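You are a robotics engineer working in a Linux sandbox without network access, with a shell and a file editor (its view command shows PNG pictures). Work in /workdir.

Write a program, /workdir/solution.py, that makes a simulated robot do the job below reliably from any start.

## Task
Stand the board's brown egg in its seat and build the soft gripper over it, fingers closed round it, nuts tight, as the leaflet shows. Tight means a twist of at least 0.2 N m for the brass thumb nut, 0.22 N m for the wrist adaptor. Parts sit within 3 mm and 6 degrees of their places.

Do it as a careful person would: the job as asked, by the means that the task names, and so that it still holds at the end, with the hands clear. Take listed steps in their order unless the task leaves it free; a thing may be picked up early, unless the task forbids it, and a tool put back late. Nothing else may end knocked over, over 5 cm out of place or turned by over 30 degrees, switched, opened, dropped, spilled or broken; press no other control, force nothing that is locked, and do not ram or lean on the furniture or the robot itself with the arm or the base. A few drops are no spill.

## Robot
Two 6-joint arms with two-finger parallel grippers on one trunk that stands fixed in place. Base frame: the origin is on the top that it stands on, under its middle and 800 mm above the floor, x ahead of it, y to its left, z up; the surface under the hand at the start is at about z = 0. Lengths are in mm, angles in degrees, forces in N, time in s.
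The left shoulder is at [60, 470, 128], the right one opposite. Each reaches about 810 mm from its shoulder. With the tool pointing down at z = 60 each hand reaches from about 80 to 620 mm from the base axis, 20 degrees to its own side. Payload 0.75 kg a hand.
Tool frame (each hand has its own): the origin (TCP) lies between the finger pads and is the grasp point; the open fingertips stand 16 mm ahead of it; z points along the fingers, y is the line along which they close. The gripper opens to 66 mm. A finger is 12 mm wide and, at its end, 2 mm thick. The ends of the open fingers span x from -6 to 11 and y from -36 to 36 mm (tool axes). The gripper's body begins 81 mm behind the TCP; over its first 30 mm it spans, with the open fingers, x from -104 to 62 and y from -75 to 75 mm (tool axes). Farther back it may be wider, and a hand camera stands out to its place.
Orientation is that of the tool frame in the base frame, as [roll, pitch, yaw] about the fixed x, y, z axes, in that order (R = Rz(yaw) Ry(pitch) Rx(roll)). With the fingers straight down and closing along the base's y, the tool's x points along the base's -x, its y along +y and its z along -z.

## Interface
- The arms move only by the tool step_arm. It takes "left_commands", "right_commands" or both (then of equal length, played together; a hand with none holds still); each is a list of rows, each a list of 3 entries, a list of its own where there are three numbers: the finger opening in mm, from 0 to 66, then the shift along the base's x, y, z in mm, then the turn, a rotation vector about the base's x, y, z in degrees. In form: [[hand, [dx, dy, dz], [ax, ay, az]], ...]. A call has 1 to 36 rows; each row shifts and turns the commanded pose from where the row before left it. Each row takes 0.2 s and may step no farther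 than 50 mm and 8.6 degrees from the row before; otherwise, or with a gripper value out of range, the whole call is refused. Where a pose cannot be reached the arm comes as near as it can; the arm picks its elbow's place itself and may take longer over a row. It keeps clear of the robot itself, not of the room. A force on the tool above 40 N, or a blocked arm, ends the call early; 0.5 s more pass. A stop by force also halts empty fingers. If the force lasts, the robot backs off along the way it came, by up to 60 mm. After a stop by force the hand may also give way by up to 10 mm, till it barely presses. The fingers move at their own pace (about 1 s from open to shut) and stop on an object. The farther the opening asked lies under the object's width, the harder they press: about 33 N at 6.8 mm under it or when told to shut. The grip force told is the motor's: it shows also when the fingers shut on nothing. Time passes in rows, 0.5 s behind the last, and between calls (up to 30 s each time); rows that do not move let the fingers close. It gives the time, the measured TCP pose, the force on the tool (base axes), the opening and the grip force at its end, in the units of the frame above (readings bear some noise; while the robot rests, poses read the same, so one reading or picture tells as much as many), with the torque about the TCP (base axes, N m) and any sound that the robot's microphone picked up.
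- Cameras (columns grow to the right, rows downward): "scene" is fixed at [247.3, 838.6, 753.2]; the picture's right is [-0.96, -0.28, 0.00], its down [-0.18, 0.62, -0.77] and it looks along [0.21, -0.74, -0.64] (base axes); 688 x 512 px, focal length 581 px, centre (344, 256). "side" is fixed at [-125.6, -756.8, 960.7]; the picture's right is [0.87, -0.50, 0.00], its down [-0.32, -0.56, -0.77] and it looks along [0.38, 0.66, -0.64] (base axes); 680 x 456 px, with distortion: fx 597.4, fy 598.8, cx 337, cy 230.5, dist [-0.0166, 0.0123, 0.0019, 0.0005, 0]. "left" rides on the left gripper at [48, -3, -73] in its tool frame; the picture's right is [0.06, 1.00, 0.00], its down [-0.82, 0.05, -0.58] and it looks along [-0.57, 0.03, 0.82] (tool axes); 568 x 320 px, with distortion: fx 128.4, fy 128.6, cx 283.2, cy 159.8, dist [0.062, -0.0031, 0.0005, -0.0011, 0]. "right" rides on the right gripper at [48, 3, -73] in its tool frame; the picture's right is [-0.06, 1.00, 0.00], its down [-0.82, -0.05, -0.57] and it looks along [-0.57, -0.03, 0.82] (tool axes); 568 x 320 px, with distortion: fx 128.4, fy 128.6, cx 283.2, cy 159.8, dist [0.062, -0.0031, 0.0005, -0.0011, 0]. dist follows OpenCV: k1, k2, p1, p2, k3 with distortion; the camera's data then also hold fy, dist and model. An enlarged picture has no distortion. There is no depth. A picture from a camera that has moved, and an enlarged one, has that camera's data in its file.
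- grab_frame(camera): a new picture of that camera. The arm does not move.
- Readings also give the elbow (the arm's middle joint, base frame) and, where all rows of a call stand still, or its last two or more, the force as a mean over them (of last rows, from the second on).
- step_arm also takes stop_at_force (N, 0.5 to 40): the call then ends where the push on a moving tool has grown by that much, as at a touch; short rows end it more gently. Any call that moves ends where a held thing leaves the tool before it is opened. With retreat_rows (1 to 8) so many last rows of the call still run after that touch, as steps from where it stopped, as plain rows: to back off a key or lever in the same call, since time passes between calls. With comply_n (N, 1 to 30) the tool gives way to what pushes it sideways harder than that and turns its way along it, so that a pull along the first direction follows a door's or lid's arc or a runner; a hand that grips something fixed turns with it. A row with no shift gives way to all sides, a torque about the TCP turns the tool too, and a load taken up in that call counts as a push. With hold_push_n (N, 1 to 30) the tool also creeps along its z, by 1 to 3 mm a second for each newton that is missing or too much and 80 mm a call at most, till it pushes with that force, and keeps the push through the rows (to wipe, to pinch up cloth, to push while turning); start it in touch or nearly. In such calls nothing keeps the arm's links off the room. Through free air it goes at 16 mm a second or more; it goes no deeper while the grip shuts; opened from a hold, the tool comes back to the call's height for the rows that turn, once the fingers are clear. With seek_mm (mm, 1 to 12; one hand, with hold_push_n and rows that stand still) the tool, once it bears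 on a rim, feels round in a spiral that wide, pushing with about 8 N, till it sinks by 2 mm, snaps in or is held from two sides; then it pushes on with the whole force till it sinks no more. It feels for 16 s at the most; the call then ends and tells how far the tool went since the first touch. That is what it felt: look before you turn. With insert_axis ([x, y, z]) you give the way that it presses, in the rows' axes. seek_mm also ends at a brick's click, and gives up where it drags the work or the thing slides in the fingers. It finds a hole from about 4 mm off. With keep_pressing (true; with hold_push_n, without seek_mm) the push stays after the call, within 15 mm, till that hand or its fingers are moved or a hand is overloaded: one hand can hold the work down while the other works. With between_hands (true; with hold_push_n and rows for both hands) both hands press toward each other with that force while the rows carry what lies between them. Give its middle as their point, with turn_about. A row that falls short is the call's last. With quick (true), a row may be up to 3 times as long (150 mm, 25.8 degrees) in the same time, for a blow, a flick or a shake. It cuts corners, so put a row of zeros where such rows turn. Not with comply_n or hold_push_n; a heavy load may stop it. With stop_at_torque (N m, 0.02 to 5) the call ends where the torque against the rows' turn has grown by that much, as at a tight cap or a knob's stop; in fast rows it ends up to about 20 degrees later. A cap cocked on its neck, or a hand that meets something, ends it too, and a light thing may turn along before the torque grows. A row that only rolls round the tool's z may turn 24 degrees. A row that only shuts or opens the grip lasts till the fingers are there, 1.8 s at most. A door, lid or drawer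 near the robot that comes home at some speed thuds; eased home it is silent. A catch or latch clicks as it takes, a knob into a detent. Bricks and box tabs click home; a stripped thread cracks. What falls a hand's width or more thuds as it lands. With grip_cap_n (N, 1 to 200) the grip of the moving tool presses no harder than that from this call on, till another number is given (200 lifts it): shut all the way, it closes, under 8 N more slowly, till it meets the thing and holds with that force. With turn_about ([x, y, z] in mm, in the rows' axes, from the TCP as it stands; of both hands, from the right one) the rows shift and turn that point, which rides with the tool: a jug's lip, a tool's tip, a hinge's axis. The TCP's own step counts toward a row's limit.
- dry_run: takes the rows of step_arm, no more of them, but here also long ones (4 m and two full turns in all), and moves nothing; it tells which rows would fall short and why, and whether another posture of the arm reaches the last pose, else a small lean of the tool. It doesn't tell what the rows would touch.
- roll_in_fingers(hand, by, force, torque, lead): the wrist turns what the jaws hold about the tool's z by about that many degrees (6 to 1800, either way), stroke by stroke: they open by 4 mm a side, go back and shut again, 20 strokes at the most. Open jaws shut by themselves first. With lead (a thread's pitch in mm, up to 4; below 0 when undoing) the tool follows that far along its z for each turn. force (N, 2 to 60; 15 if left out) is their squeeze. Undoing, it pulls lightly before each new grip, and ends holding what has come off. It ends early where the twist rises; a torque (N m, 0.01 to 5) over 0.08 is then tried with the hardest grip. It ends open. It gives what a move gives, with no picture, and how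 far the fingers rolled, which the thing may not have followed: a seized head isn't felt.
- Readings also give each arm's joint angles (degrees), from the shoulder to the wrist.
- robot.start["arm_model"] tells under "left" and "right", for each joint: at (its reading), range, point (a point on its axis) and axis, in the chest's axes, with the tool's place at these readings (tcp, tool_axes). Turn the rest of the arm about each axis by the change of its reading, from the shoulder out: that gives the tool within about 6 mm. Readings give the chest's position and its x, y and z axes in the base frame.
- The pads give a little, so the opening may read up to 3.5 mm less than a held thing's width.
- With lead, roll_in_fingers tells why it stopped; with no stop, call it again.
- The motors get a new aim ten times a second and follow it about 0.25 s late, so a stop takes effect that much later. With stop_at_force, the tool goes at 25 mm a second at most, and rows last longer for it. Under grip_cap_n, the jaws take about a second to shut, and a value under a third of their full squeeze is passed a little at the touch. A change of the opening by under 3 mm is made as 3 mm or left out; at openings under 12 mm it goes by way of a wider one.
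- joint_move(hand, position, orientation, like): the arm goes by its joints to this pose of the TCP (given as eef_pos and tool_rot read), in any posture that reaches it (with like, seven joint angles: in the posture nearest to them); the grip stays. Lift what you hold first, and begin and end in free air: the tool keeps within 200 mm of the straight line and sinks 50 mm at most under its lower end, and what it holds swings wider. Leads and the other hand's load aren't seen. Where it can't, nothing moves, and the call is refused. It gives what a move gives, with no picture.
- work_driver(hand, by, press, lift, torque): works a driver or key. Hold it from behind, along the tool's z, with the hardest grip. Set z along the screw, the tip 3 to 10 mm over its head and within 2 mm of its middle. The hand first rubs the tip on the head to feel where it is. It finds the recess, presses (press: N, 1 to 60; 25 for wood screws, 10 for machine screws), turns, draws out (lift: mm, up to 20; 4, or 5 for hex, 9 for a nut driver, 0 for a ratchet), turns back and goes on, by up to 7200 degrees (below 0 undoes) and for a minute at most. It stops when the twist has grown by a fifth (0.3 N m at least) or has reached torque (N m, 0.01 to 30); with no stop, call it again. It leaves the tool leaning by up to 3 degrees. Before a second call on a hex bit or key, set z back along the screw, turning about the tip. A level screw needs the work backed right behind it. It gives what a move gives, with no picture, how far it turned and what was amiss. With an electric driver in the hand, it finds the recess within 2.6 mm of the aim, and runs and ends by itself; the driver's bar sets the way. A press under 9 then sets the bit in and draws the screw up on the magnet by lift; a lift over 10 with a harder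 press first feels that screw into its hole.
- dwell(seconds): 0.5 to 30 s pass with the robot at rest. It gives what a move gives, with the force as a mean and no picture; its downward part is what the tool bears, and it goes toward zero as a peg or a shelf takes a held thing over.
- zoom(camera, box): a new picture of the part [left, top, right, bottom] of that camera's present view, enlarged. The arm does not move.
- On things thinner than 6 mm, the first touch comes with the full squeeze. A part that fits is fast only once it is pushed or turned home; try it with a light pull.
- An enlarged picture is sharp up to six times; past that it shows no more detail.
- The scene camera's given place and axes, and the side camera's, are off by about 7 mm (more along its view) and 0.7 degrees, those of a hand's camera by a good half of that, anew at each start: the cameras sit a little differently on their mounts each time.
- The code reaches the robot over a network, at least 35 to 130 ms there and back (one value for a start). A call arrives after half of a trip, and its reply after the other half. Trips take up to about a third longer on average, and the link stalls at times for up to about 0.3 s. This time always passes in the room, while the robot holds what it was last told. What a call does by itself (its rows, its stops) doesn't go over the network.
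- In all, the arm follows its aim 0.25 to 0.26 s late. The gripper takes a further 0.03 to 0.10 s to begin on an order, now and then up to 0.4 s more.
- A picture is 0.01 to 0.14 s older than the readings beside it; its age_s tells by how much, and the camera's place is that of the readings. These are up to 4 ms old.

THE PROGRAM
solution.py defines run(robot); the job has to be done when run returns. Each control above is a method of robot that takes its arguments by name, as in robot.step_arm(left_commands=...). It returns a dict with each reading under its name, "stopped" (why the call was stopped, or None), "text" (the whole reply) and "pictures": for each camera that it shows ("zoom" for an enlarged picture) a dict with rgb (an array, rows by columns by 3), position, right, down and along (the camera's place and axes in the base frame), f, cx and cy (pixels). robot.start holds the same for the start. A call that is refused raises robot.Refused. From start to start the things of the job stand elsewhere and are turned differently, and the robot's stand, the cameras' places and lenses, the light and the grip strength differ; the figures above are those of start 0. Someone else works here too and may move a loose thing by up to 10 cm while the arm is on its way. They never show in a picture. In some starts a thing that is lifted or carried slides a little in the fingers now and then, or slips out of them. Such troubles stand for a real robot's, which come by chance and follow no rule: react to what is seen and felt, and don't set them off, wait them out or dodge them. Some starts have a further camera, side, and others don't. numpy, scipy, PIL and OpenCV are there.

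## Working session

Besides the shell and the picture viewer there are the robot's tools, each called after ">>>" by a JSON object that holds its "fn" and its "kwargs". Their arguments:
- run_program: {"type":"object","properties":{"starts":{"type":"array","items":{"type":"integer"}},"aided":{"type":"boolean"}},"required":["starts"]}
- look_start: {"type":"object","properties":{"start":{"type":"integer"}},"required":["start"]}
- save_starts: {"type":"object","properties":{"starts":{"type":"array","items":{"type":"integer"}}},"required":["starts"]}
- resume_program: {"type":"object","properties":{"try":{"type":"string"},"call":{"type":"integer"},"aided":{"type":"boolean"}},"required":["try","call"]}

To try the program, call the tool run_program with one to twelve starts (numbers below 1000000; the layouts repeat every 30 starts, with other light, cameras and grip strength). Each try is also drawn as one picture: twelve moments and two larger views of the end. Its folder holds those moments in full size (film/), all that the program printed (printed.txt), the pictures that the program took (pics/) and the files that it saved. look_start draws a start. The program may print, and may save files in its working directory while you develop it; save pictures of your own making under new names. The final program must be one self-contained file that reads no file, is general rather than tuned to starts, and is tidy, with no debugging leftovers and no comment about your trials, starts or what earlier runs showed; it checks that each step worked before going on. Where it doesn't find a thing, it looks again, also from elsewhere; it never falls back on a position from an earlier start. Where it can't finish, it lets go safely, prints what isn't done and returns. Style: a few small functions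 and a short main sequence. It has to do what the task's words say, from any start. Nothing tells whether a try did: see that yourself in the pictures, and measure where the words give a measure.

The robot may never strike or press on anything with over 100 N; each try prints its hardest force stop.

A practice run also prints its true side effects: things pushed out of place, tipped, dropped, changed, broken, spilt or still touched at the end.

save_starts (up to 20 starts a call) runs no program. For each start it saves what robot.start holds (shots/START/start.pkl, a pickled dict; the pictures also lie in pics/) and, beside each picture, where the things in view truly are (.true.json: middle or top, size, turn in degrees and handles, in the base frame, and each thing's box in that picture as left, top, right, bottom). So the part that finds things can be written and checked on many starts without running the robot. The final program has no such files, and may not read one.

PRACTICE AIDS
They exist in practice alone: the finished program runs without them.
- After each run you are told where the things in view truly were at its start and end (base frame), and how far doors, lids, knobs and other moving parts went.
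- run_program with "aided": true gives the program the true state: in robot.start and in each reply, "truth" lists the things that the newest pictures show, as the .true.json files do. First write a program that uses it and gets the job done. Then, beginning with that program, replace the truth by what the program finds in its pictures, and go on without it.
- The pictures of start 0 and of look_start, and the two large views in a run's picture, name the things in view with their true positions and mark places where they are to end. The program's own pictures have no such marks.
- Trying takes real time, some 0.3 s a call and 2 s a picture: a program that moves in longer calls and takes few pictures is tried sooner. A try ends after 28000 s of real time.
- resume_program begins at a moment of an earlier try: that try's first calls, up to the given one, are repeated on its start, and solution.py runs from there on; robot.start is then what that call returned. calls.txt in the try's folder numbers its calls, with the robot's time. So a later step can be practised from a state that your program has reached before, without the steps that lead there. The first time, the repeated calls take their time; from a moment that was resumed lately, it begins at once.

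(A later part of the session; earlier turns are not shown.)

```bash
cd /workdir; cat src/j_job.py src/h_parts.py
```

```text
# ----------------------------------------------------------------------------------------------- the job

TRIES = 8


def look_round(cell, centre, reach):
    """Surveys the ground round a point, and adds the parts found there."""
    search(cell, cell.survey(spots_near(cell, centre, reach, 30) + 8 * Z), spots_near(cell, centre, reach, 4))


def begin(cell):
    cell.find_station()
    for slot in RACK_SLOTS:
        Part(cell, KINDS['finger'], cell.board.world() @ pose(at=(*slot, 122))).sure = True
    for arm in cell.arms:
        cell.go(arm, PARKED)
    look_round(cell, cell.board.world()[:3, 3], 400)
    cell.belief.adopt(cell.mat, None)
    cell.begun = True


def loose_parts(cell, kind):
    """The parts of a kind that are still to be fitted. If none is known, they are looked for."""
    for centre, reach in [(place, 130) for other, place in cell.refuted if other is kind][-1:] + [
            (cell.board.world()[:3, 3], 520), (None, None)]:
        parts = [part for part in cell.parts if part.kind is kind and not part.placed]
        if kind.shape is EGG:
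            parts = [egg for egg in parts if norm(egg.local[:2, 3] - SPARE_EGG) > 35]
        if parts:
            return parts
        if reach:
            look_round(cell, centre, reach)
    raise Setback(f'no {kind.name} is to be seen')


def choose(cell, kind, site):
    """The part to fit next: one that has got to the site already, or else the easiest."""
    parts = loose_parts(cell, kind)
    parts = [part for part in parts if norm(site.gap(part)) < 30] or parts
    part = easiest(cell, parts, site)[-1] if len(parts) > 1 else parts[0]
    if not part.sure:
        confirm(cell, part)
    return part


def assume_in(cell, part, site):
    """Takes a part to be on the line of its site, as far in as it was felt to go."""
    T = pose(at=-max(site.shortfall(part), 0) * site.axis()) @ site.world()[-1]
    part.parent, part.local, part.sure = site.base, inv(site.base.world()) @ T, False
    cell.belief.reset(part, part.kind.doubt(1.5, 2.5))


def inspect(cell, part, site):
    """Makes sure, from several sides if need be, that a part sits in its place."""
    arm, views, seen = max(cell.arms, key=lambda arm: effort(arm.q, PARKED)), [], []
    for camera in cell.fixed * (part.shape is EGG):
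        cell.observe(part, cell.snap(camera, part.centre(), 60), .62)
    for _ in range(4):
        centre, radius = part.centre(), part.kind.size + 25
        views.append(cell.examine(centre, radius, views, [part]) if views else cell.look(arm, centre, radius))
        cell.review(views[-1], site.base)
        if cell.observe(part, views[-1], .57, NUDGED):
            seen.append(views[-1])
            allowed = (1.2, 3) if len(views) < 2 else (2, 4.5) if cell.mishaps < 2 else (2.7, 5.5)
            if len(seen) > (part.shape is EGG) and np.less(site.misfit(part), allowed).all() and endwise(part, seen) > 5:
                return
    raise Setback(f'the {part.kind.name} does not sit right')


def recover(cell):
    """Leaves both hands empty and clear after a setback, and finds board and stand again."""
    cell.regain()
    for arm in cell.arms:
        if arm.load is not None:
            unload(cell, arm, cell.site)
        elif cell.clearance(arm)(arm.q) < 10:
            arm.set_jaws(max(arm.width + 8, arm.opening))
            arm.glide(pose(), arm.world(), backed(arm.world(), 20), 10)


def fit(cell, name, base, way, skill, finish=None, **options):
    """Fits one part and checks it. Some parts are set on by the skill, and finished after letting go."""
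    site = cell.site = Site(base, way)
    for cell.mishaps in range(TRIES):
        try:
            if cell.mishaps:
                recover(cell)
            part = choose(cell, KINDS[name], site)
            if not (finish and site.holds(part)):
                arm, turned_site = fetch(cell, part, site)
                skill(cell, arm, turned_site, **options)
                release(cell, arm, base)
            assume_in(cell, part, site)
            if finish:
                finish(cell, part, site)
            inspect(cell, part, site)
            part.placed = True
            return part
        except (Setback, ValueError, cell.robot.Refused) as trouble:
            print(f'Once more: {trouble}.')
    raise Setback(f'the {name} is not fitted')


def build(cell):
    stand = cell.stand
    fit(cell, 'seat', stand, along(Z, [25, 12]), insert)
    fit(cell, 'egg', stand, along(Z, [38, 31.7]), nestle)
    palm = fit(cell, 'palm', stand, along(Z, [177, 152]), insert)
    for post in POSTS:
        fit(cell, 'nut', stand, pose(at=(*post, 0)) @ along(Z, [177, 160]), insert, screw, forces=[2])
    slot = pose(at=np.array([(82, 0, 8.7), (69, 0, 8.7), (40, 0, 8.7)]))
    fingers = [fit(cell, 'finger', palm, about(Z, bearing) @ slot, slide) for bearing in (180, 60, -60)]
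    for finger in fingers:
        fit(cell, 'ring', finger, along(Z, [38, 16]), insert)
    fit(cell, 'manifold', palm, about(Z, 60) @ along(Z, [61, 32.5]), insert, tamp, forces=[4, 8])
    adaptor = fit(cell, 'adaptor', palm, along(Z, [61, 44.5]), insert, screw, forces=[2])
    fit(cell, 'coupling', adaptor, along(Z, [48, 33]), insert, forces=[7, 18, 24, 30])


def withdraw(cell):
    """Leaves the hands empty and parked, as far as that can be done."""
    for cell.mishaps in range(5):
        try:
            if cell.mishaps or any(arm.load for arm in cell.arms):
                recover(cell)
            for arm in cell.arms:
                cell.go(arm, PARKED)
            return
        except (Setback, ValueError, cell.robot.Refused) as trouble:
            print(f'Not parked yet: {trouble}.')


def run(robot):
    cell = Cell(robot)
    try:
        begin(cell)
        build(cell)
    except Setback as trouble:
        print(f'Not finished: {trouble}, and the leaflet\'s later steps are not done.')
    withdraw(cell)
# ------------------------------------------------------------------------------------------- loose parts

PINCH = np.array([4.1, 0, 15.25])
ANY_WAY = swing(Z, directions(48))
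FACE_UP = combine(swing(Z, np.r_[[Z], np.c_[arc(.4, 0, 288, step=72), np.ones(5)]]), about(Z, np.arange(0, 120, 12)))
FALLEN = combine(combine(about(Z, np.arange(0, 360, 15)), about(Y, [75, 90, 105])), about(Z, [0, 90, 180, 270]))
ASKEW = combine(about(Z, np.arange(0, 360, 7.5)), about(X, [0, -8, 8, -16, 16, -25, 25]))
ROUND, THREEFOLD, ALL_ROUND = about(Z, np.arange(0, 360, 15)), about(Z, [0, 120, 240]), np.arange(-180, 180, 10)


def pinches(points, leans, depth=4, spins=(0,), cost=0):
    """Tool poses that close along y on these points, leaning from straight above, each with a cost."""
    tools, costs = [], []
    for rank, point in enumerate(points):
        for lean in leans:
            past = depth * max(abs(np.sin(np.radians(lean))), .25)
            tools.append(about(Z, spins) @ pose((0, 180 - lean, 0), point) @ pose(at=past * Z - PINCH))
            costs += [cost + .6 * rank] * len(spins)
    return [(np.vstack(tools), np.array(costs))]


def face_pinches(height):
    """Tool poses that close on the two ends of a round part, whose middle is at this height."""
    (tools, costs), = pinches(np.outer((0, 4, -4), X), [0], spins=(0, 180), cost=2)
    return [(along(Z, height) @ about(X, 90) @ tools, costs)]


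class Kind:
    """What parts of one kind look like, and how they can be held.

    They are spotted as patches of a tint. A token is what tells their two ends apart. A part that is less than
    caught mm from its place stays there when it is let go.
    """

    def __init__(self, name, shape, count, tint, patch, width, squeeze, grips, caught, symmetry=ROUND, poses=None,
                 token=None, soft=False):
        self.name, self.shape, self.count, self.tint, self.patch = name, shape, count, tint, patch
        self.width, self.squeeze, self.caught, self.symmetry = width, squeeze, caught, symmetry
        self.token, self.soft, self.round, self.gape, self.ajar = token, soft, len(symmetry) > 3, width + 11, width + 5
        self.grips, self.costs = map(np.concatenate, zip(*grips))
        self.waist, self.size = .46 * min(shape.points[:, 2].max(), 33), 30 if shape is FINGER else shape.radius
        self.poses = (ANY_WAY if self.round else FACE_UP) @ pose(at=-shape.middle) if poses is None else poses

    def doubt(self, shift, turn):
        return loose(self.shape.middle, shift, np.broadcast_to(turn, 3) * (1, 1, not self.round))

    def girth(self, grip):
        """The width on which a grip closes."""
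        if self.shape is not FINGER:
            return self.width if abs(grip[2, 1]) < .7 else np.ptp(self.shape.points[:, 2])
        return 8 if move(grip, PINCH)[2] > 16 else abs(grip[:2, 1]) @ (21.4, 27)


KINDS = {kind.name: kind for kind in [
    Kind('palm', PALM, 1, 'white', 32, 18, 200, pinches([19 * Z], range(-45, 46, 15), spins=range(0, 120, 15)), 10,
         THREEFOLD),
    Kind('manifold', MANIFOLD, 1, 'white', 22, 22, 200, pinches([(32, 0, 6), (32, 0, 8)], range(-40, 41, 10)), 7,
         THREEFOLD),
    Kind('egg', EGG, 2, 'shell', 24, 43, 15, pinches([26 * Z], [*ALL_ROUND, 75, 85], 5), 3, token=EGG),
    Kind('seat', SEAT, 1, 'black', 19, 36, 10, pinches(np.outer((20, 23, 16), Z), [*ALL_ROUND, 65, 75]), 5,
         token=SEAT_FOOT, soft=True),
    Kind('adaptor', ADAPTOR, 1, 'metal', 21, 42, 22, pinches(np.outer((13, 22), Z), ALL_ROUND), 9.5),
    Kind('coupling', COUPLING, 1, 'blue', 9, 16, 200, pinches(np.outer((19, 21), Z), ALL_ROUND, 3.5), 7),
    Kind('nut', NUT, 3, 'brass', 12, 25.5, 32, pinches(np.outer((10, 11.5, 8.5), Z), ALL_ROUND, 3.5) + face_pinches(7.5), 9.5),
    Kind('ring', RING, 3, 'blue', 8, 16, 3, pinches(np.outer((5, 6.5, 7.5), Z), ALL_ROUND, 3) + face_pinches(5), 11,
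         np.r_[ROUND, ROUND @ pivot(5 * Z, about(X, 180))], soft=True),
    Kind('finger', FINGER, 3, 'brass', 8, 27, 200, pinches([7 * Z, 10 * Z], range(-70, 71, 10), spins=(0, 90, 180, 270))
         + pinches([27 * Z], range(-50, 51, 10), spins=range(0, 360, 15), cost=4), 14, pose()[None],
         FALLEN @ along(Z, -25), soft=True)]}


class Part(Thing):
    def __init__(self, cell, kind, T):
        super().__init__(kind.shape, T)
        self.kind, self.placed, self.sure, self.hops, self.rescues = kind, False, False, 0, 0
        self.lay(cell, T, kind.doubt(3, 5))

    def lay(self, cell, T, doubt):
        """Counts the part among those that lie loose, at this pose."""
        self.parent = cell.support(move(T, self.shape.middle))
        self.local = inv(self.parent.world()) @ T
        cell.parts.append(cell.belief.reset(self, doubt))

    def centre(self):
        return move(self.world(), self.shape.middle)

    def drift(self, scale):
        """A held part may slide or turn between the fingers. A fitted one has only a little play."""
        if not isinstance(self.parent, Arm):
            return self.kind.doubt(*scale * np.array((.1, .1) if self.placed else (.8, 1.5)))
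        keep = np.diag([1, 1, 1, 1, 1, not self.kind.round]) * scale
        return keep @ loose(inv(self.local) @ pose(at=PINCH), (1.2, .2, 1.2), (2, 4, 2)) @ keep


def spots_near(cell, centre, reach, step):
    """Points on table, mat and board round a point, as far as things may lie."""
    spots = grid(rect(-320, 320, -420, 420), step)
    on_board = within(BOARD_EDGE, move(inv(cell.board.world()) @ cell.mat.world(), spots))
    spots[:, 2] = np.select([on_board, within(MAT_EDGE, spots)], [0, -8], -23)
    spots = move(cell.mat.world(), spots)
    return spots[norm((spots - centre)[:, :2], axis=1) < reach]


def proposals(kind, views, spots):
    """The places, best first, where the views show patches of a kind's tint and size."""
    centres = spots + min(kind.patch, kind.shape.middle[2]) * Z
    shown = [view.shows(spots + 14 * Z) for view in views]
    scores = sum(seen * view.patches(kind.tint, centres, kind.patch) for view, seen in zip(views, shown))
    scores = scores / (np.sum(shown, 0) + .4)
    while scores.max() > .1:
        best = centres[scores.argmax()]
        yield best
        scores[norm(centres - best, axis=1) < 1.8 * kind.patch] = 0


def best_views(views, centre, count=3):
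    """The few views that show a point best, from different sides."""
    probes, chosen = centre + 6 * directions(9), []
    views = [(view, view.shows(probes).mean()) for view in views]
    for _ in range(count):
        worth = [seen * scale_of([view], centre) ** .5 * min([40] + [
            angle(view.pose[:3, 3] - centre, other.pose[:3, 3] - centre) for other in chosen]) for view, seen in views]
        if max(worth) > .1:
            chosen.append(views[np.argmax(worth)][0])
    return chosen


def candidates(cell, kind, views, spots, count):
    """Fits of a kind in the likeliest places, best first."""
    views, found = [cell.refresh(view) for view in views], []
    for centre in islice(proposals(kind, views, spots), count):
        chosen = best_views(views, centre)
        if chosen:
            found.append(identify(kind.shape, kind.poses, centre, chosen))
    return sorted(found, key=lambda item: -item[0])


def search(cell, views, spots):
    """Adds the parts that are still unaccounted for, as far as these views show them."""
    for kind in KINDS.values():
        missing = kind.count - sum(part.kind is kind for part in cell.parts)
        refuted, found = [place for other, place in cell.refuted if other is kind], []
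        for evidence, fit, _ in candidates(cell, kind, views, spots, (missing + 3 + len(refuted[-3:])) * (missing > 0)):
            centre = move(fit.pose, kind.shape.middle)
            found.append((evidence * .4 ** sum(norm(centre - place) < 12 for place in refuted), centre, fit.pose))
        for evidence, centre, T in sorted(found, key=lambda item: -item[0]):
            apart = all(norm(centre - part.centre()) > .6 * (kind.patch + part.kind.patch) for part in cell.parts)
            if missing and evidence > .8 and apart:
                Part(cell, kind, T)
                missing -= 1


def end_for_end(kind, T):
    return T @ pivot(kind.shape.middle, about(X, 180))


def endwise(part, views):
    """How much better the views agree with a part as it is believed to lie than with the same part end for end."""
    kind, total = part.kind, 0
    if kind.token is None:
        return np.inf
    for view in views:
        for sign, T in ((1, part.world()), (-1, end_for_end(kind, part.world()))):
            T = refine(kind.shape, T, kind.doubt(2, 2), [view], part).pose
            fit = refine(kind.token, T, kind.doubt(.3, .3), [view], part, (1.5, 1))
            total += sign * (fit.score - .5) * fit.seen
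    return total


def strike_off(cell, part):
    cell.parts.remove(part)
    cell.refuted.append((part.kind, part.centre()))


def level(cell, part):
    """A round part that nearly stands on one of its ends does so exactly."""
    axis = part.local[:3, 2]
    if part.kind.round and abs(axis[2]) > .99 and part.centre()[2] < BOARD_TOP + part.shape.radius + 3:
        part.local = pivot(move(part.local, part.shape.middle), swing(axis, np.sign(axis[2]) * Z)) @ part.local
        cell.belief.reset(part, part.kind.doubt(1, .7))


def best_fit(cell, kind, views, centre, poses=()):
    """The best fit of a kind near a point, also in these likely poses, and how much it looks like that kind."""
    found = candidates(cell, kind, views, spots_near(cell, centre, 15 + kind.patch, 2), 2)
    found.append(identify(kind.shape, pose(at=-centre) @ poses if len(poses) else kind.poses, centre, views))
    return max(found, key=lambda item: item[0])[1:]


def is_coupling(cell, ring, views):
    """The coupling's collar looks like a ring. Tells whether that is what was fitted, and notes it if so."""
    kind, centre = KINDS['coupling'], move(ring.pose, RING.middle)
    fit, _ = best_fit(cell, kind, views, centre)
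    merits = [(other.score - .5) * other.seen ** .5 for other in (fit, ring)]
    if merits[0] < merits[1] or norm(move(fit.pose, COUPLING.middle) - centre) > 14:
        return False
    cell.parts[:] = [part for part in cell.parts if part.kind is not kind]
    Part(cell, kind, fit.pose)
    return True


def confirm(cell, part):
    """Looks at a loose part closely from two sides, or more if its ends look alike. If it isn't there, it is struck off."""
    kind, T, centre, views = part.kind, part.world(), part.centre(), []
    strike_off(cell, part)
    for _ in range(2):
        views.append(cell.examine(centre, kind.size + 18, views))
    fit, likeness = best_fit(cell, kind, views, centre, np.array([T, end_for_end(kind, T)]))
    if kind.shape is RING and (is_coupling(cell, fit, views) or fit.score < .64) or fit.score < .52 or likeness < .3:
        raise Setback(f'the {kind.name} is not where it was seen')
    cell.refuted.pop()
    part.lay(cell, fit.pose, kind.doubt(1.5, 2.5))
    while len(views) < 5 and abs(endwise(part, views)) < 8:
        views.append(cell.examine(centre, kind.size + 18, views, [part]))
    if endwise(part, views) < 0:
        part.local = end_for_end(kind, part.local)
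    cell.observe(part, views[-1])
    level(cell, part)
    part.sure = True
```

```bash
cd /workdir; cat src/i_handling.py
```

```text
# ---------------------------------------------------------------------------------------------- handling

RACK_WAY = pose(at=np.array([(-46, 0, 2), (0, 0, 2), (0, 0, 0)]))
STEP, SNUG, TIGHT = 7.5, .22, .44
BACKS = np.array([0, 8, 20, 35, 50, 75, 100, 130])


class Site(namedtuple('Site', 'base way')):
    """A place for a part, as the last of a way of poses in the frame of a thing."""

    def world(self):
        return self.base.world() @ self.way

    def axis(self):
        """The direction of the way's last stretch."""
        return unit(np.diff(self.world()[-2:, :3, 3], axis=0)[0])

    def tolerance(self):
        return np.r_[.4 + .8 * abs(self.axis() @ self.world()[-1, :3, :3]), 1.5, 1.5, 2]

    def matching(self, part):
        """The same site, turned as nearly like the part as its symmetry allows."""
        offsets = twist(inv(self.world()[-1] @ part.kind.symmetry) @ part.world())
        return Site(self.base, self.way @ part.kind.symmetry[norm(offsets[:, 3:], axis=1).argmin()])

    def gap(self, part):
        return move(self.matching(part).world()[-1], part.shape.middle) - part.centre()

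    def shortfall(self, part):
        return self.gap(part) @ self.axis()

    def misfit(self, part):
        """How far a part is from this place, in mm and in degrees."""
        offset = inv(self.matching(part).world()[-1]) @ part.world()
        return norm(self.gap(part)), angle(offset[:3, 2], Z) if part.kind.round else norm(twist(offset)[3:])

    def holds(self, part):
        """Whether a part has gone so far in that it stays."""
        aside = norm(np.cross(self.gap(part), self.axis()))
        return -9 < self.shortfall(part) < part.kind.caught and aside < 4 and self.misfit(part)[1] < 20


def backed(tools, distance):
    """Tool poses drawn back between the fingers' own line and straight up."""
    y, z = tools[..., :3, 1], tools[..., :3, 2]
    return frame(np.eye(3), np.multiply.outer(distance, unit(Z - y * y[..., 2:] - z))) @ tools


def standoffs(arm, tools, clearance, least, slack=0):
    """From how far back the tool poses are best approached, and at what cost. A cramped standoff costs more."""
    backs, costs, tight = np.zeros(len(tools)), np.full(len(tools), np.inf), np.zeros(len(tools))
    left = np.arange(len(tools))
    for back in BACKS:
        q = arm.joints(backed(tools[left], back))
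        play = leeway(q) + slack / 3
        left, play, room = left[play > 1], play[play > 1], clearance(q[play > 1]) + slack
        left, play, room = (values[room > .3 + .03 * back] for values in (left, play, room))
        tight[left] = np.maximum(tight[left], (2 + .1 * back) / (room + .5) + 8 / (play + 2))
        free = (room > 15) & (back >= least)
        cost = tight[left] + back / 100 + np.where(free, 0, 10 if back >= 20 else np.inf)
        backs[left[cost < costs[left]]] = back
        costs[left], left = np.minimum(costs[left], cost), left[~free]
    return backs, costs


def reach(cell, arm, part, T, tools, opening, slack=0):
    """Standoffs and costs of these poses of the tool round the part, if that lay at T."""
    found, usable = np.full((2, len(tools)), np.inf), tools[:, 2, 2] < .3
    clearance = cell.clearance(arm, opening, [part], [(part.shape, T)], laden=False)
    found[:, usable] = standoffs(arm, tools[usable], clearance, 50, slack)
    return found


def way_costs(cell, arm, part, way, grips, opening, slack=0, turns=None):
    """The costs of turns and grips for a part that is led along a way of poses, and taken or let go at the last."""
    held = combine(part.kind.symmetry if turns is None else turns, grips)
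    costs = reach(cell, arm, part, way[-1], way[-1] @ held, opening, slack)[1]
    clearance = cell.clearance(arm, part.kind.width, [part], laden=False)
    for T in way[:-1]:
        costs[np.isfinite(costs)] += .5 * standoffs(arm, T @ held[np.isfinite(costs)], clearance, 0, slack)[1]
    return costs.reshape(-1, len(grips))


def rack_sites(cell, part):
    """The free slots of the rack, for a finger that faces either way."""
    others = [inv(cell.board.world()) @ other.world() for other in cell.parts if other is not part]
    return [Site(cell.board, RACK_WAY @ pose((0, 0, yaw), (x - yaw / 25, y, 122)))
            for x, y in RACK_SLOTS if all(norm(T[:3, 3] - (x, y, 122)) > 25 for T in others) for yaw in (0, 180)]


def board_sites(cell, part, turns):
    """Sites on free stretches of the board, for a part in any of these turns."""
    spots = move(cell.board.world(), grid(rect(-95, 130, -270, 280), 15, 9))
    others = np.vstack([move(t.world(), t.shape.points) for t in cell.things() if t is not part])
    room = norm(spots[:, None, :2] - others[others[:, 2] > BOARD_TOP + 3, :2], axis=2).min(1) - part.kind.size
    room[cell.hidden(spots, spots.mean(0) + 9000 * Z, [part])] = -1
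    turns = turns @ pose(at=-part.shape.middle)
    turns = along(Z, BOARD_TOP - move(turns, part.kind.shape.points)[..., 2].min(1)) @ turns
    worth, places = np.minimum(room, 60) - .03 * norm(spots - part.centre(), axis=1) - 99 * (room < 8), []
    while len(places) < len(turns) or len(places) < 5 * len(turns) and worth.max() > -30:
        best = spots[worth.argmax()]
        places += list(pose(at=best * (1, 1, 0)) @ turns)
        worth[norm(spots - best, axis=1) < 110] = -999
    return [Site(cell.board, inv(cell.board.world()) @ along(Z, [12, 0]) @ T) for T in places]


def resting_sites(cell, part):
    """Sites where a part would lie still, to be taken up anew."""
    if part.kind.shape is FINGER:
        return rack_sites(cell, part)
    lying = about(Z, np.arange(0, 360, 45)) @ about(Y, 90)
    return board_sites(cell, part, np.r_[pose()[None], lying] if part.kind.round else about(Z, np.arange(0, 120, 20)))


def way_in(cell, part, site):
    """The poses that lead to where a part is, in its own frame: along its slot or pin if it is in one.

    A finger that hangs askew in the rack is set straight on the way.
    """
    for other in [site] + rack_sites(cell, part) * (part.kind.shape is FINGER):
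        way, (off, askew) = other.world()[:, :3, 3], other.misfit(part)
        if off < min(norm(way[0] - way[-1]) + 15, 30) and (other is site or askew < 90):
            end = part.world() if other is site or askew < 6 else other.world()[-1]
            return np.r_[inv(part.world()) @ pose(at=way[:-1] - way[-1]) @ end, [pose()]]
    return pose()[None]


def plans(cell, part, site):
    """Ever more painstaking plans: the cost, the arm and grip to take a part with, and the site to take it to next.

    In the second it may be put down on the way. In the third the fingers may open less, and close on it askew.
    In the fourth they reach less far round it.
    """
    def costs(way, opening, turns):
        return np.array([way_costs(cell, arm, part, way, grips, opening, 0, turns) for arm in cell.arms])

    def best():
        own = kind.costs + 2 * grips[:, 2, 2] + 5 + 2 * cell.whim(2, len(grips))
        table = np.array([first.min(1)] + ends)
        hops = (table[:, None] + table + own).reshape(len(table), len(table), -1)
        total, after = dijkstra(hops.min(2), indices=1, return_predecessors=True)
        after = max(after[0], 1)
        side, k = divmod(hops[0, after].argmin(), len(grips))
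        return total[0], cell.arms[side], turns[first[side, :, k].argmin()] @ grips[k], sites[after - 1], part

    kind, start, turns, grips = part.kind, part.world() @ way_in(cell, part, site), part.kind.symmetry, part.kind.grips
    first, sites, ends = costs(start, kind.gape, turns), [site], [costs(site.world(), kind.ajar, turns).min(1)]
    yield best()
    sites += resting_sites(cell, part)
    ends += [costs(other.world(), kind.gape, turns[::1 + kind.round]).min(1) + 2 * part.hops for other in sites[1:]]
    yield best()
    turns = pivot(kind.waist * Z, ASKEW) if kind.round else turns
    for penalty in (0, 10):
        first = costs(start, kind.ajar, turns) + 20 * norm(turns[:, 2:3, :2], axis=2) + penalty
        yield best()
        grips = pose(at=grips[:, :3, 2] * (-2.5, -2.5, 0)) @ grips


def easiest(cell, parts, site):
    """The plan for the part that is easiest to bring to a site."""
    options = []
    for enough, more in zip((16, 19, 35, np.inf), zip(*[plans(cell, part, site) for part in parts])):
        options += more
        best = min(options, key=lambda option: option[0])
        if best[0] < enough:
            return best[1:]
    raise Setback(f'no hand gets at the {parts[0].kind.name}')


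def opening_for(cell, arm, part, tool):
    """The fingers open well clear of a part if there is room for that."""
    roomy = cell.clearance(arm, part.kind.gape, [part], laden=False)(arm.joints(tool)) > .3
    return part.kind.gape if roomy else part.kind.ajar


def approach(cell, part, arm, grip, fast=False):
    """Brings the open fingers round a part, at this pose of the tool in the part's frame. A loose part must show."""
    planned = part.world() @ grip
    opening = opening_for(cell, arm, part, planned)
    back = reach(cell, arm, part, part.world(), planned[None], opening, 1)[0, 0] or 20
    arm.set_jaws(opening)
    cell.go(arm, arm.joints(backed(planned, back)))
    stops = [back] + [stop for stop in (45, 18) if stop < back - 15] + [0]
    for stop, after in zip(stops, stops[1:]):
        view = cell.look(arm, part.centre(), part.kind.size + 14)
        if cell.observe(part, view, .53, NUDGED) is False and not fast:
            raise Setback(f'the {part.kind.name} is not where it was')
        if cell.clearance(arm, opening, [part])(arm.joints(part.world() @ grip)) < -3:
            raise Setback(f'there is no room round the {part.kind.name}')
        arm.glide(inv(grip), *backed(part.world() @ grip, [stop, after]) @ inv(grip))
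    return back


def pinch(part, arm, grip, tolerance=(1, 1, 1, 2, 2, 2)):
    """Shuts the fingers on a part. Gives the lag of the joints before that."""
    arm.settle(inv(grip), part.world(), np.array(tolerance), 5)
    lag, arm.girth = arm.lag, part.kind.girth(grip)
    arm.set_jaws(0, part.kind.squeeze)
    if not arm.gripping() or arm.width > arm.girth + 2 + part.kind.width * abs(grip[2, 1]):
        raise Setback(f'the fingers missed the {part.kind.name}')
    return lag


def pick(cell, part, arm, grip):
    """Takes hold of a part. Tells how far to draw back with it."""
    part.sure, part.rescues = False, 0
    back = approach(cell, part, arm, grip)
    pinch(part, arm, grip)
    cell.belief.adopt(part, arm)
    askew = abs(grip[2, 1]) * norm(grip[:2, 1])
    part.local[1, 3] -= move(part.local, move(grip, PINCH))[1]
    arm.load, part.sure = cell.belief.reset(part, part.drift(1) + part.kind.doubt(0, 50 * askew)), True
    return back


def draw_out(cell, arm, site, back=40):
    """Takes the held part out of where it lies."""
    part = arm.load
    way = part.world() @ way_in(cell, part, site)[::-1]
    for start, goal in zip(way, way[1:]):
        arm.glide(part.local, start, goal, 8)
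    arm.glide(pose(), arm.world(), backed(arm.world(), back), 20)
    check_load(cell, arm)


def check_load(cell, arm, view=None):
    """Sees how the held part lies in the fingers. Soft parts are squashed between them."""
    part, kind = arm.load, arm.load.kind
    if kind.soft:
        share = (arm.width + .3 + min(kind.squeeze / 33, 1)) / arm.girth
        part.shape = Squashed(kind.shape, part.local[1, :3], np.clip(share, .7, 1))
    view = view or cell.snap(arm.camera, part.centre(), kind.size + 10)
    if not arm.gripping() or cell.observe(part, view, .5, (.2, 2, 5)) is False and part.sure:
        part.sure = False
        raise Setback(f'the {kind.name} has slipped')


def bring(cell, arm, site):
    """Carries the held part to the last stretch of a site's way. Gives the site, turned to suit the hand."""
    part, grip = arm.load, inv(arm.load.local)
    costs = way_costs(cell, arm, part, site.world(), grip[None], part.kind.ajar, slack=3)
    if np.isinf(costs.min()):
        raise Setback(f'the {part.kind.name} lies wrongly in the fingers')
    site = Site(site.base, site.way @ part.kind.symmetry[costs.argmin()])
    tool = site.world()[0] @ grip
    back = standoffs(arm, tool[None], cell.clearance(arm), 20 * (len(site.way) < 3), 3)[0][0]
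    back = back or 60 * (len(site.way) < 3)
    cell.go(arm, arm.joints(backed(tool, back)))
    for k in range(2):
        cell.bearings(cell.snap(arm.camera))
        watch(cell, arm, site)
        way = site.world() @ inv(part.local)
        way = np.r_[backed(way[0], [back, 15, 0] if len(way) < 3 else [back, 0]), way[1:-1]] @ part.local
        arm.glide(part.local, *way[k:k + 2])
    return site


def watch(cell, arm, site, camera=None):
    """Looks at the held part and at the place that it is to go to. Tells whether that place was seen."""
    part = arm.load
    ends = np.array([part.centre(), move(site.world()[-1], part.shape.middle)])
    view = cell.snap(camera or arm.camera, ends.mean(0), norm(ends[0] - ends[1]) / 2 + part.kind.size + 8)
    if camera is None:
        check_load(cell, arm, view)
        return cell.review(view, site.base)
    return cell.review(view, site.base) and cell.observe(part, view, .62)


def let_go(cell, arm, part):
    """Opens the fingers, and draws them back without brushing the part."""
    tool = arm.world()
    arm.set_jaws(opening_for(cell, arm, part, tool))
    arm.glide(pose(), tool, backed(tool, 6), 3.5)
    back = standoffs(arm, tool[None], cell.clearance(arm, without=[part]), 50, 3)[0][0] or 30
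    arm.glide(pose(), *backed(tool, [6, back]), 15)


def release(cell, arm, parent):
    """Leaves the held part on a thing."""
    part, arm.load = arm.load, None
    part.shape, part.sure = part.kind.shape, False
    cell.belief.adopt(part, parent)
    cell.belief.jolt(part, 2)
    let_go(cell, arm, part)


def put_down(cell, arm, site):
    """Leaves the held part at a resting site. A squashed finger must swell first, or it would fall through the rack."""
    part, site, racked = arm.load, bring(cell, arm, site), len(site.way) == len(RACK_WAY)
    goal = pose(at=2 * racked * Z) @ site.world()[-1]
    arm.glide(part.local, part.world(), pose(at=2 * Z) @ goal, 6)
    arm.settle(part.local, goal, np.array([1, 1 - racked / 2, .7, 2, 2, 2]), 3 + 3 * racked)
    if racked:
        arm.set_jaws(0, 4)
    release(cell, arm, site.base)
    part.sure, part.hops = racked, part.hops + 1


def fetch(cell, part, site):
    """Brings a part to a site, with as many changes of grip as that needs. Gives the arm, and the site as turned."""
    for _ in range(4):
        inside, (arm, grip, stop, _) = site.holds(part), easiest(cell, [part], site)
        back = pick(cell, part, arm, grip)
        if inside and stop is site:
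            return arm, site.matching(part)
        draw_out(cell, arm, site, back)
        if stop is site:
            return arm, bring(cell, arm, site)
        put_down(cell, arm, stop)
        if not part.sure:
            confirm(cell, part)
    raise Setback(f'the {part.kind.name} does not come into a useful grip')


def unload(cell, arm, site):
    """Empties a hand after a setback. The part is put down, unless it is in its site or won't come away."""
    part = arm.load
    arm.set_jaws(0)
    if arm.width < 1.5:
        arm.load = None
        return strike_off(cell, part)
    part.rescues += 1
    if part.sure and site.holds(part) or part.rescues > 2:
        return release(cell, arm, site.base)
    part.sure, arm.girth = part.sure and arm.gripping(), min(arm.girth, arm.width + 2)
    draw_out(cell, arm, site)
    hanging = board_sites(cell, part, about(Z, np.arange(0, 360, 45)) @ about(Y, 180) @ frame(part.local[:3, :3], 0 * Z))
    lifted = [[Site(other.base, along(Z, lift) @ other.way) for other in hanging] for lift in (0, 5, 12, 25)]
    for sites in [resting_sites(cell, part) * part.sure] + lifted:
        costs = [way_costs(cell, arm, part, other.world(), inv(part.local)[None], part.kind.gape).min() + cell.whim()
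                 for other in sites]
        if np.isfinite(costs).any():
            return put_down(cell, arm, sites[np.argmin(costs)])
    raise Setback(f'there is no room for the {part.kind.name}')


# ---------------------------------------------------------------------------------------------- fitting

def align(cell, arm, site):
    """Looks and corrects till the held part stands exactly before the last stretch of its way."""
    for k in range(3):
        if not watch(cell, arm, site):
            cell.bearings(cell.snap(arm.camera))
        for camera in cell.fixed:
            watch(cell, arm, site, camera)
        if k and abs(arm.error(arm.load.local, site.world()[-2]) / site.tolerance()).max() < 1.3:
            return
        arm.settle(arm.load.local, site.world()[-2], site.tolerance())


def enter(arm, site, depth=5.5, gate=0):
    """Feeds the held part forward, keeping it on its line. Tells whether it got that deep.

    If it strays from the line before it is through the gate, it goes back to start again.
    """
    start, axis, aim = site.world()[-2], site.axis(), 0
    for _ in range(12 + 3 * gate):
        error = arm.error(arm.load.local, start)
        sunk, astray = error[:3] @ (axis @ start[:3, :3]), abs(error[2]) > 1 and aim < gate + 1
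        if gate and astray:
            aim = -.5
        elif sunk > depth:
            return True
        else:
            aim = min(max(aim, sunk) + 1.5, sunk + np.clip((4 - arm.bearing(axis)) / 2, -1, 3.5))
        arm.correct(arm.load.local, pose(at=aim * axis) @ start, site.tolerance())
    return False


def insert(cell, arm, site, forces=(3,)):
    """Pushes the held part home ever harder, or till it snaps in. It feels for the opening if it bears on a rim."""
    part, snaps = arm.load, arm.snaps
    for _ in range(3):
        if not site.holds(part):
            align(cell, arm, site)
            if not enter(arm, site):
                arm.feel(site.axis(), 3, 3)
        for force in forces:
            if arm.snaps == snaps:
                arm.press(site.axis(), min(force + 2 * min(cell.mishaps, 3), 30))
        arm.ease(site.axis())
        cell.belief.jolt(site.base)
        watch(cell, arm, site)
        if site.holds(part):
            return
        arm.glide(part.local, part.world(), site.world()[-2], 5)
    raise Setback(f'the {part.kind.name} does not go home')


def nestle(cell, arm, site):
    """Stands the egg in its seat."""
    align(cell, arm, site)
    for share in (.4, .7, 1):
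        arm.correct(arm.load.local, site.world()[0] @ along(Z, -10 * share), site.tolerance())
    arm.press(-Z, 2)


def slide(cell, arm, site):
    """Slides a finger into its slot. The stand gives way to a push, so only the pictures tell how it goes."""
    part = arm.load
    for height in (0, .8, -.8, 1.5, -1.5):
        if not site.holds(part):
            mouth = Site(site.base, site.way @ along(Z, height))
            align(cell, arm, mouth)
            enter(arm, mouth, 7, 4)
        left, stalls = site.shortfall(part), 0
        while stalls < 2:
            for stride in np.linspace(0, min(left + 1, 8), 3)[1:]:
                arm.correct(part.local, site.world()[-1] @ along(X, left - stride), site.tolerance())
            cell.belief.jolt(site.base, 3)
            for camera in cell.fixed + [None]:
                watch(cell, arm, site, camera)
            before, left = left, site.shortfall(part)
            if left < 1:
                return
            stalls += before - left < stride / 3
        if left < 2.5:
            return
        arm.glide(part.local, part.world(), site.world()[-2], 5)
        cell.belief.jolt(site.base, 3)
    raise Setback('the finger does not go into its slot')


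def best_stroke(cell, arm, part):
    """The best clockwise stroke of a hand round a threaded part: its worth, and the grips along it."""
    clearance, options = cell.clearance(arm, part.kind.gape, [part]), []
    for lean in (0, -10, 10, -17, 17, -24, 24, -32, 32, -40, 40):
        grip = pose((0, 180 - lean, 0), (part.kind.waist + 1) * Z) @ pose(at=(not lean) * 2 * X - PINCH)
        grips = about(Z, -np.arange(0, 720, STEP)) @ grip
        q = arm.joints(part.world() @ grips)
        good = (leeway(q) > 3) & (clearance(q) > 3) & (abs(q - np.roll(q, 1, 0)).max(1) < 25)
        run = 0
        for k in range(len(q)):
            run = min(run + 1, 41) * good[k]
            options.append(((run - 1) / (1 + (lean / 17) ** 2), grips[k + 1 - run:k + 1]))
    return max(options, key=lambda option: option[0])


def wind(arm, held, axis, degrees, **options):
    """Turns a frame held by the hand clockwise about the z of another, and leads it onto that axis."""
    start = inv(axis) @ arm.world() @ held
    shares = np.linspace(0, 1, round(degrees / STEP) + 1)[1:]
    off = np.r_[start[:2, 3], .3 + degrees / 330, twist(swing(Z, start[:3, 2]))[3:]]
    path = axis @ untwist(-np.outer(shares, off)) @ pivot(start[:3, 3], about(Z, -degrees * shares)) @ start
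    return arm.send(arm.joints(path @ inv(held)), **options)


def tighten(arm, axis):
    """Turns on in small steps till the twist is well over what is asked, friction and all. Gives its peak."""
    twists = [0]
    while len(twists) < 12 and max(twists) < TIGHT:
        turned_on = arm.joints(axis @ about(Z, -2) @ inv(axis) @ arm.world())
        arm.follow(np.array([arm.q, turned_on]), np.array([arm.lag, arm.lag]))
        twists.append(arm.torque[2])
        if len(twists) > 4 and max(twists[-2:]) < max(SNUG, max(twists) - .08):
            break
    return max(twists)


def regrip(cell, arm, part, grips):
    """Opens the fingers, turns them back well above what lies under the part, and shuts them on it again."""
    arm.set_jaws(part.kind.gape)
    way = grips[:effort(arm.q, arm.joints(part.world() @ grips)).argmin() + 1:2][::-1]
    lifts = np.minimum(3.5 * np.arange(len(way))[::-1], 7)
    arm.send(arm.joints(part.world() @ along(Z, lifts) @ way), rest=1, quick=True)
    view, before = cell.snap(arm.camera, part.centre(), 50), part.world()
    if not (cell.review(view) or cell.regain()) or norm((part.world() - before)[:3, 3]) > 7:
        raise Setback('the stand has moved')
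    part.local = part.local @ about(Z, twist(inv(part.world()) @ before)[5])
    cell.observe(part, view, .55)
    arm.lag, arm.moored = pinch(part, arm, grips[0], (1.3, 1.3, 2, 3, 3, 5)), True


def stroke(arm, part, home, steps, longest):
    """Turns a part on by so many steps, some at a time, and draws it toward home. Gives the twist at the end."""
    axis = part.world()
    held = inv(arm.world()) @ axis
    axis[:2, 3] += np.clip((home - axis)[:2, 3] / 3, -1, 1)
    for share in np.array_split(range(steps), steps // longest + 1):
        stopped = wind(arm, held, axis, STEP * len(share), stop_at_torque=.1)
        if not arm.gripping():
            raise Setback(f'the fingers have slipped off the {part.kind.name}')
        part.local = part.local @ along(Z, -1.1 * STEP * len(share) / 360)
        peak = tighten(arm, axis) if stopped or arm.torque[2] > SNUG else 0
        if peak > SNUG + .03:
            break
    return peak


def screw(cell, part, site):
    """Runs a threaded part down to its place and tightens it. The stand may turn along at the end."""
    cell.belief.reset(part, spread(.3, .3, 1.5, 1, 1, 0))
    (_, grips), arm = max([(best_stroke(cell, arm, part), arm) for arm in cell.arms], key=lambda o: o[0][0])
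    steps, home, peak, enough = len(grips) - 1, inv(cell.board.world()) @ part.world(), 0, TIGHT - .06
    k = standoffs(arm, part.world() @ grips, cell.clearance(arm, part.kind.gape), 50)[1].argmin()
    approach(cell, part, arm, grips[k], fast=True)
    for _ in range(600 // steps):
        regrip(cell, arm, part, grips)
        if peak > SNUG + .03:
            peak, enough = tighten(arm, part.world()), enough - .02
        else:
            peak = stroke(arm, part, cell.board.world() @ home, steps, 13 if site.shortfall(part) > 2 else 6)
        cell.belief.loosen(part, spread(.1, .1, .4, .2, .2, 0))
        cell.belief.jolt(part.parent, .6)
        if peak > SNUG + .03:
            cell.belief.loosen(cell.stand, loose(inv(cell.stand.world()) @ part.world(), (1, 1, 0), (0, 0, 5)))
        if peak > enough:
            return let_go(cell, arm, part)
    raise Setback(f'the {part.kind.name} does not get tight')


def tamp(cell, part, site):
    """Presses a part down evenly, with a fingertip on either side of its middle."""
    (grips, _), = pinches([17 * Z], range(-30, 31, 10), 0, range(0, 360, 30))
    costs = [reach(cell, arm, part, part.world(), part.world() @ grips, part.kind.gape)[1] for arm in cell.arms]
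    side, k = divmod(np.argmin(costs + 8 * grips[:, 2, 2] + cell.whim(len(grips))), len(grips))
    arm = cell.arms[side]
    approach(cell, part, arm, grips[k], fast=True)
    for force in (3, 14 + 4 * min(cell.mishaps, 3)):
        arm.press(site.axis(), force)
    arm.ease(site.axis())
    cell.belief.jolt(part, 2)
    let_go(cell, arm, part)
```

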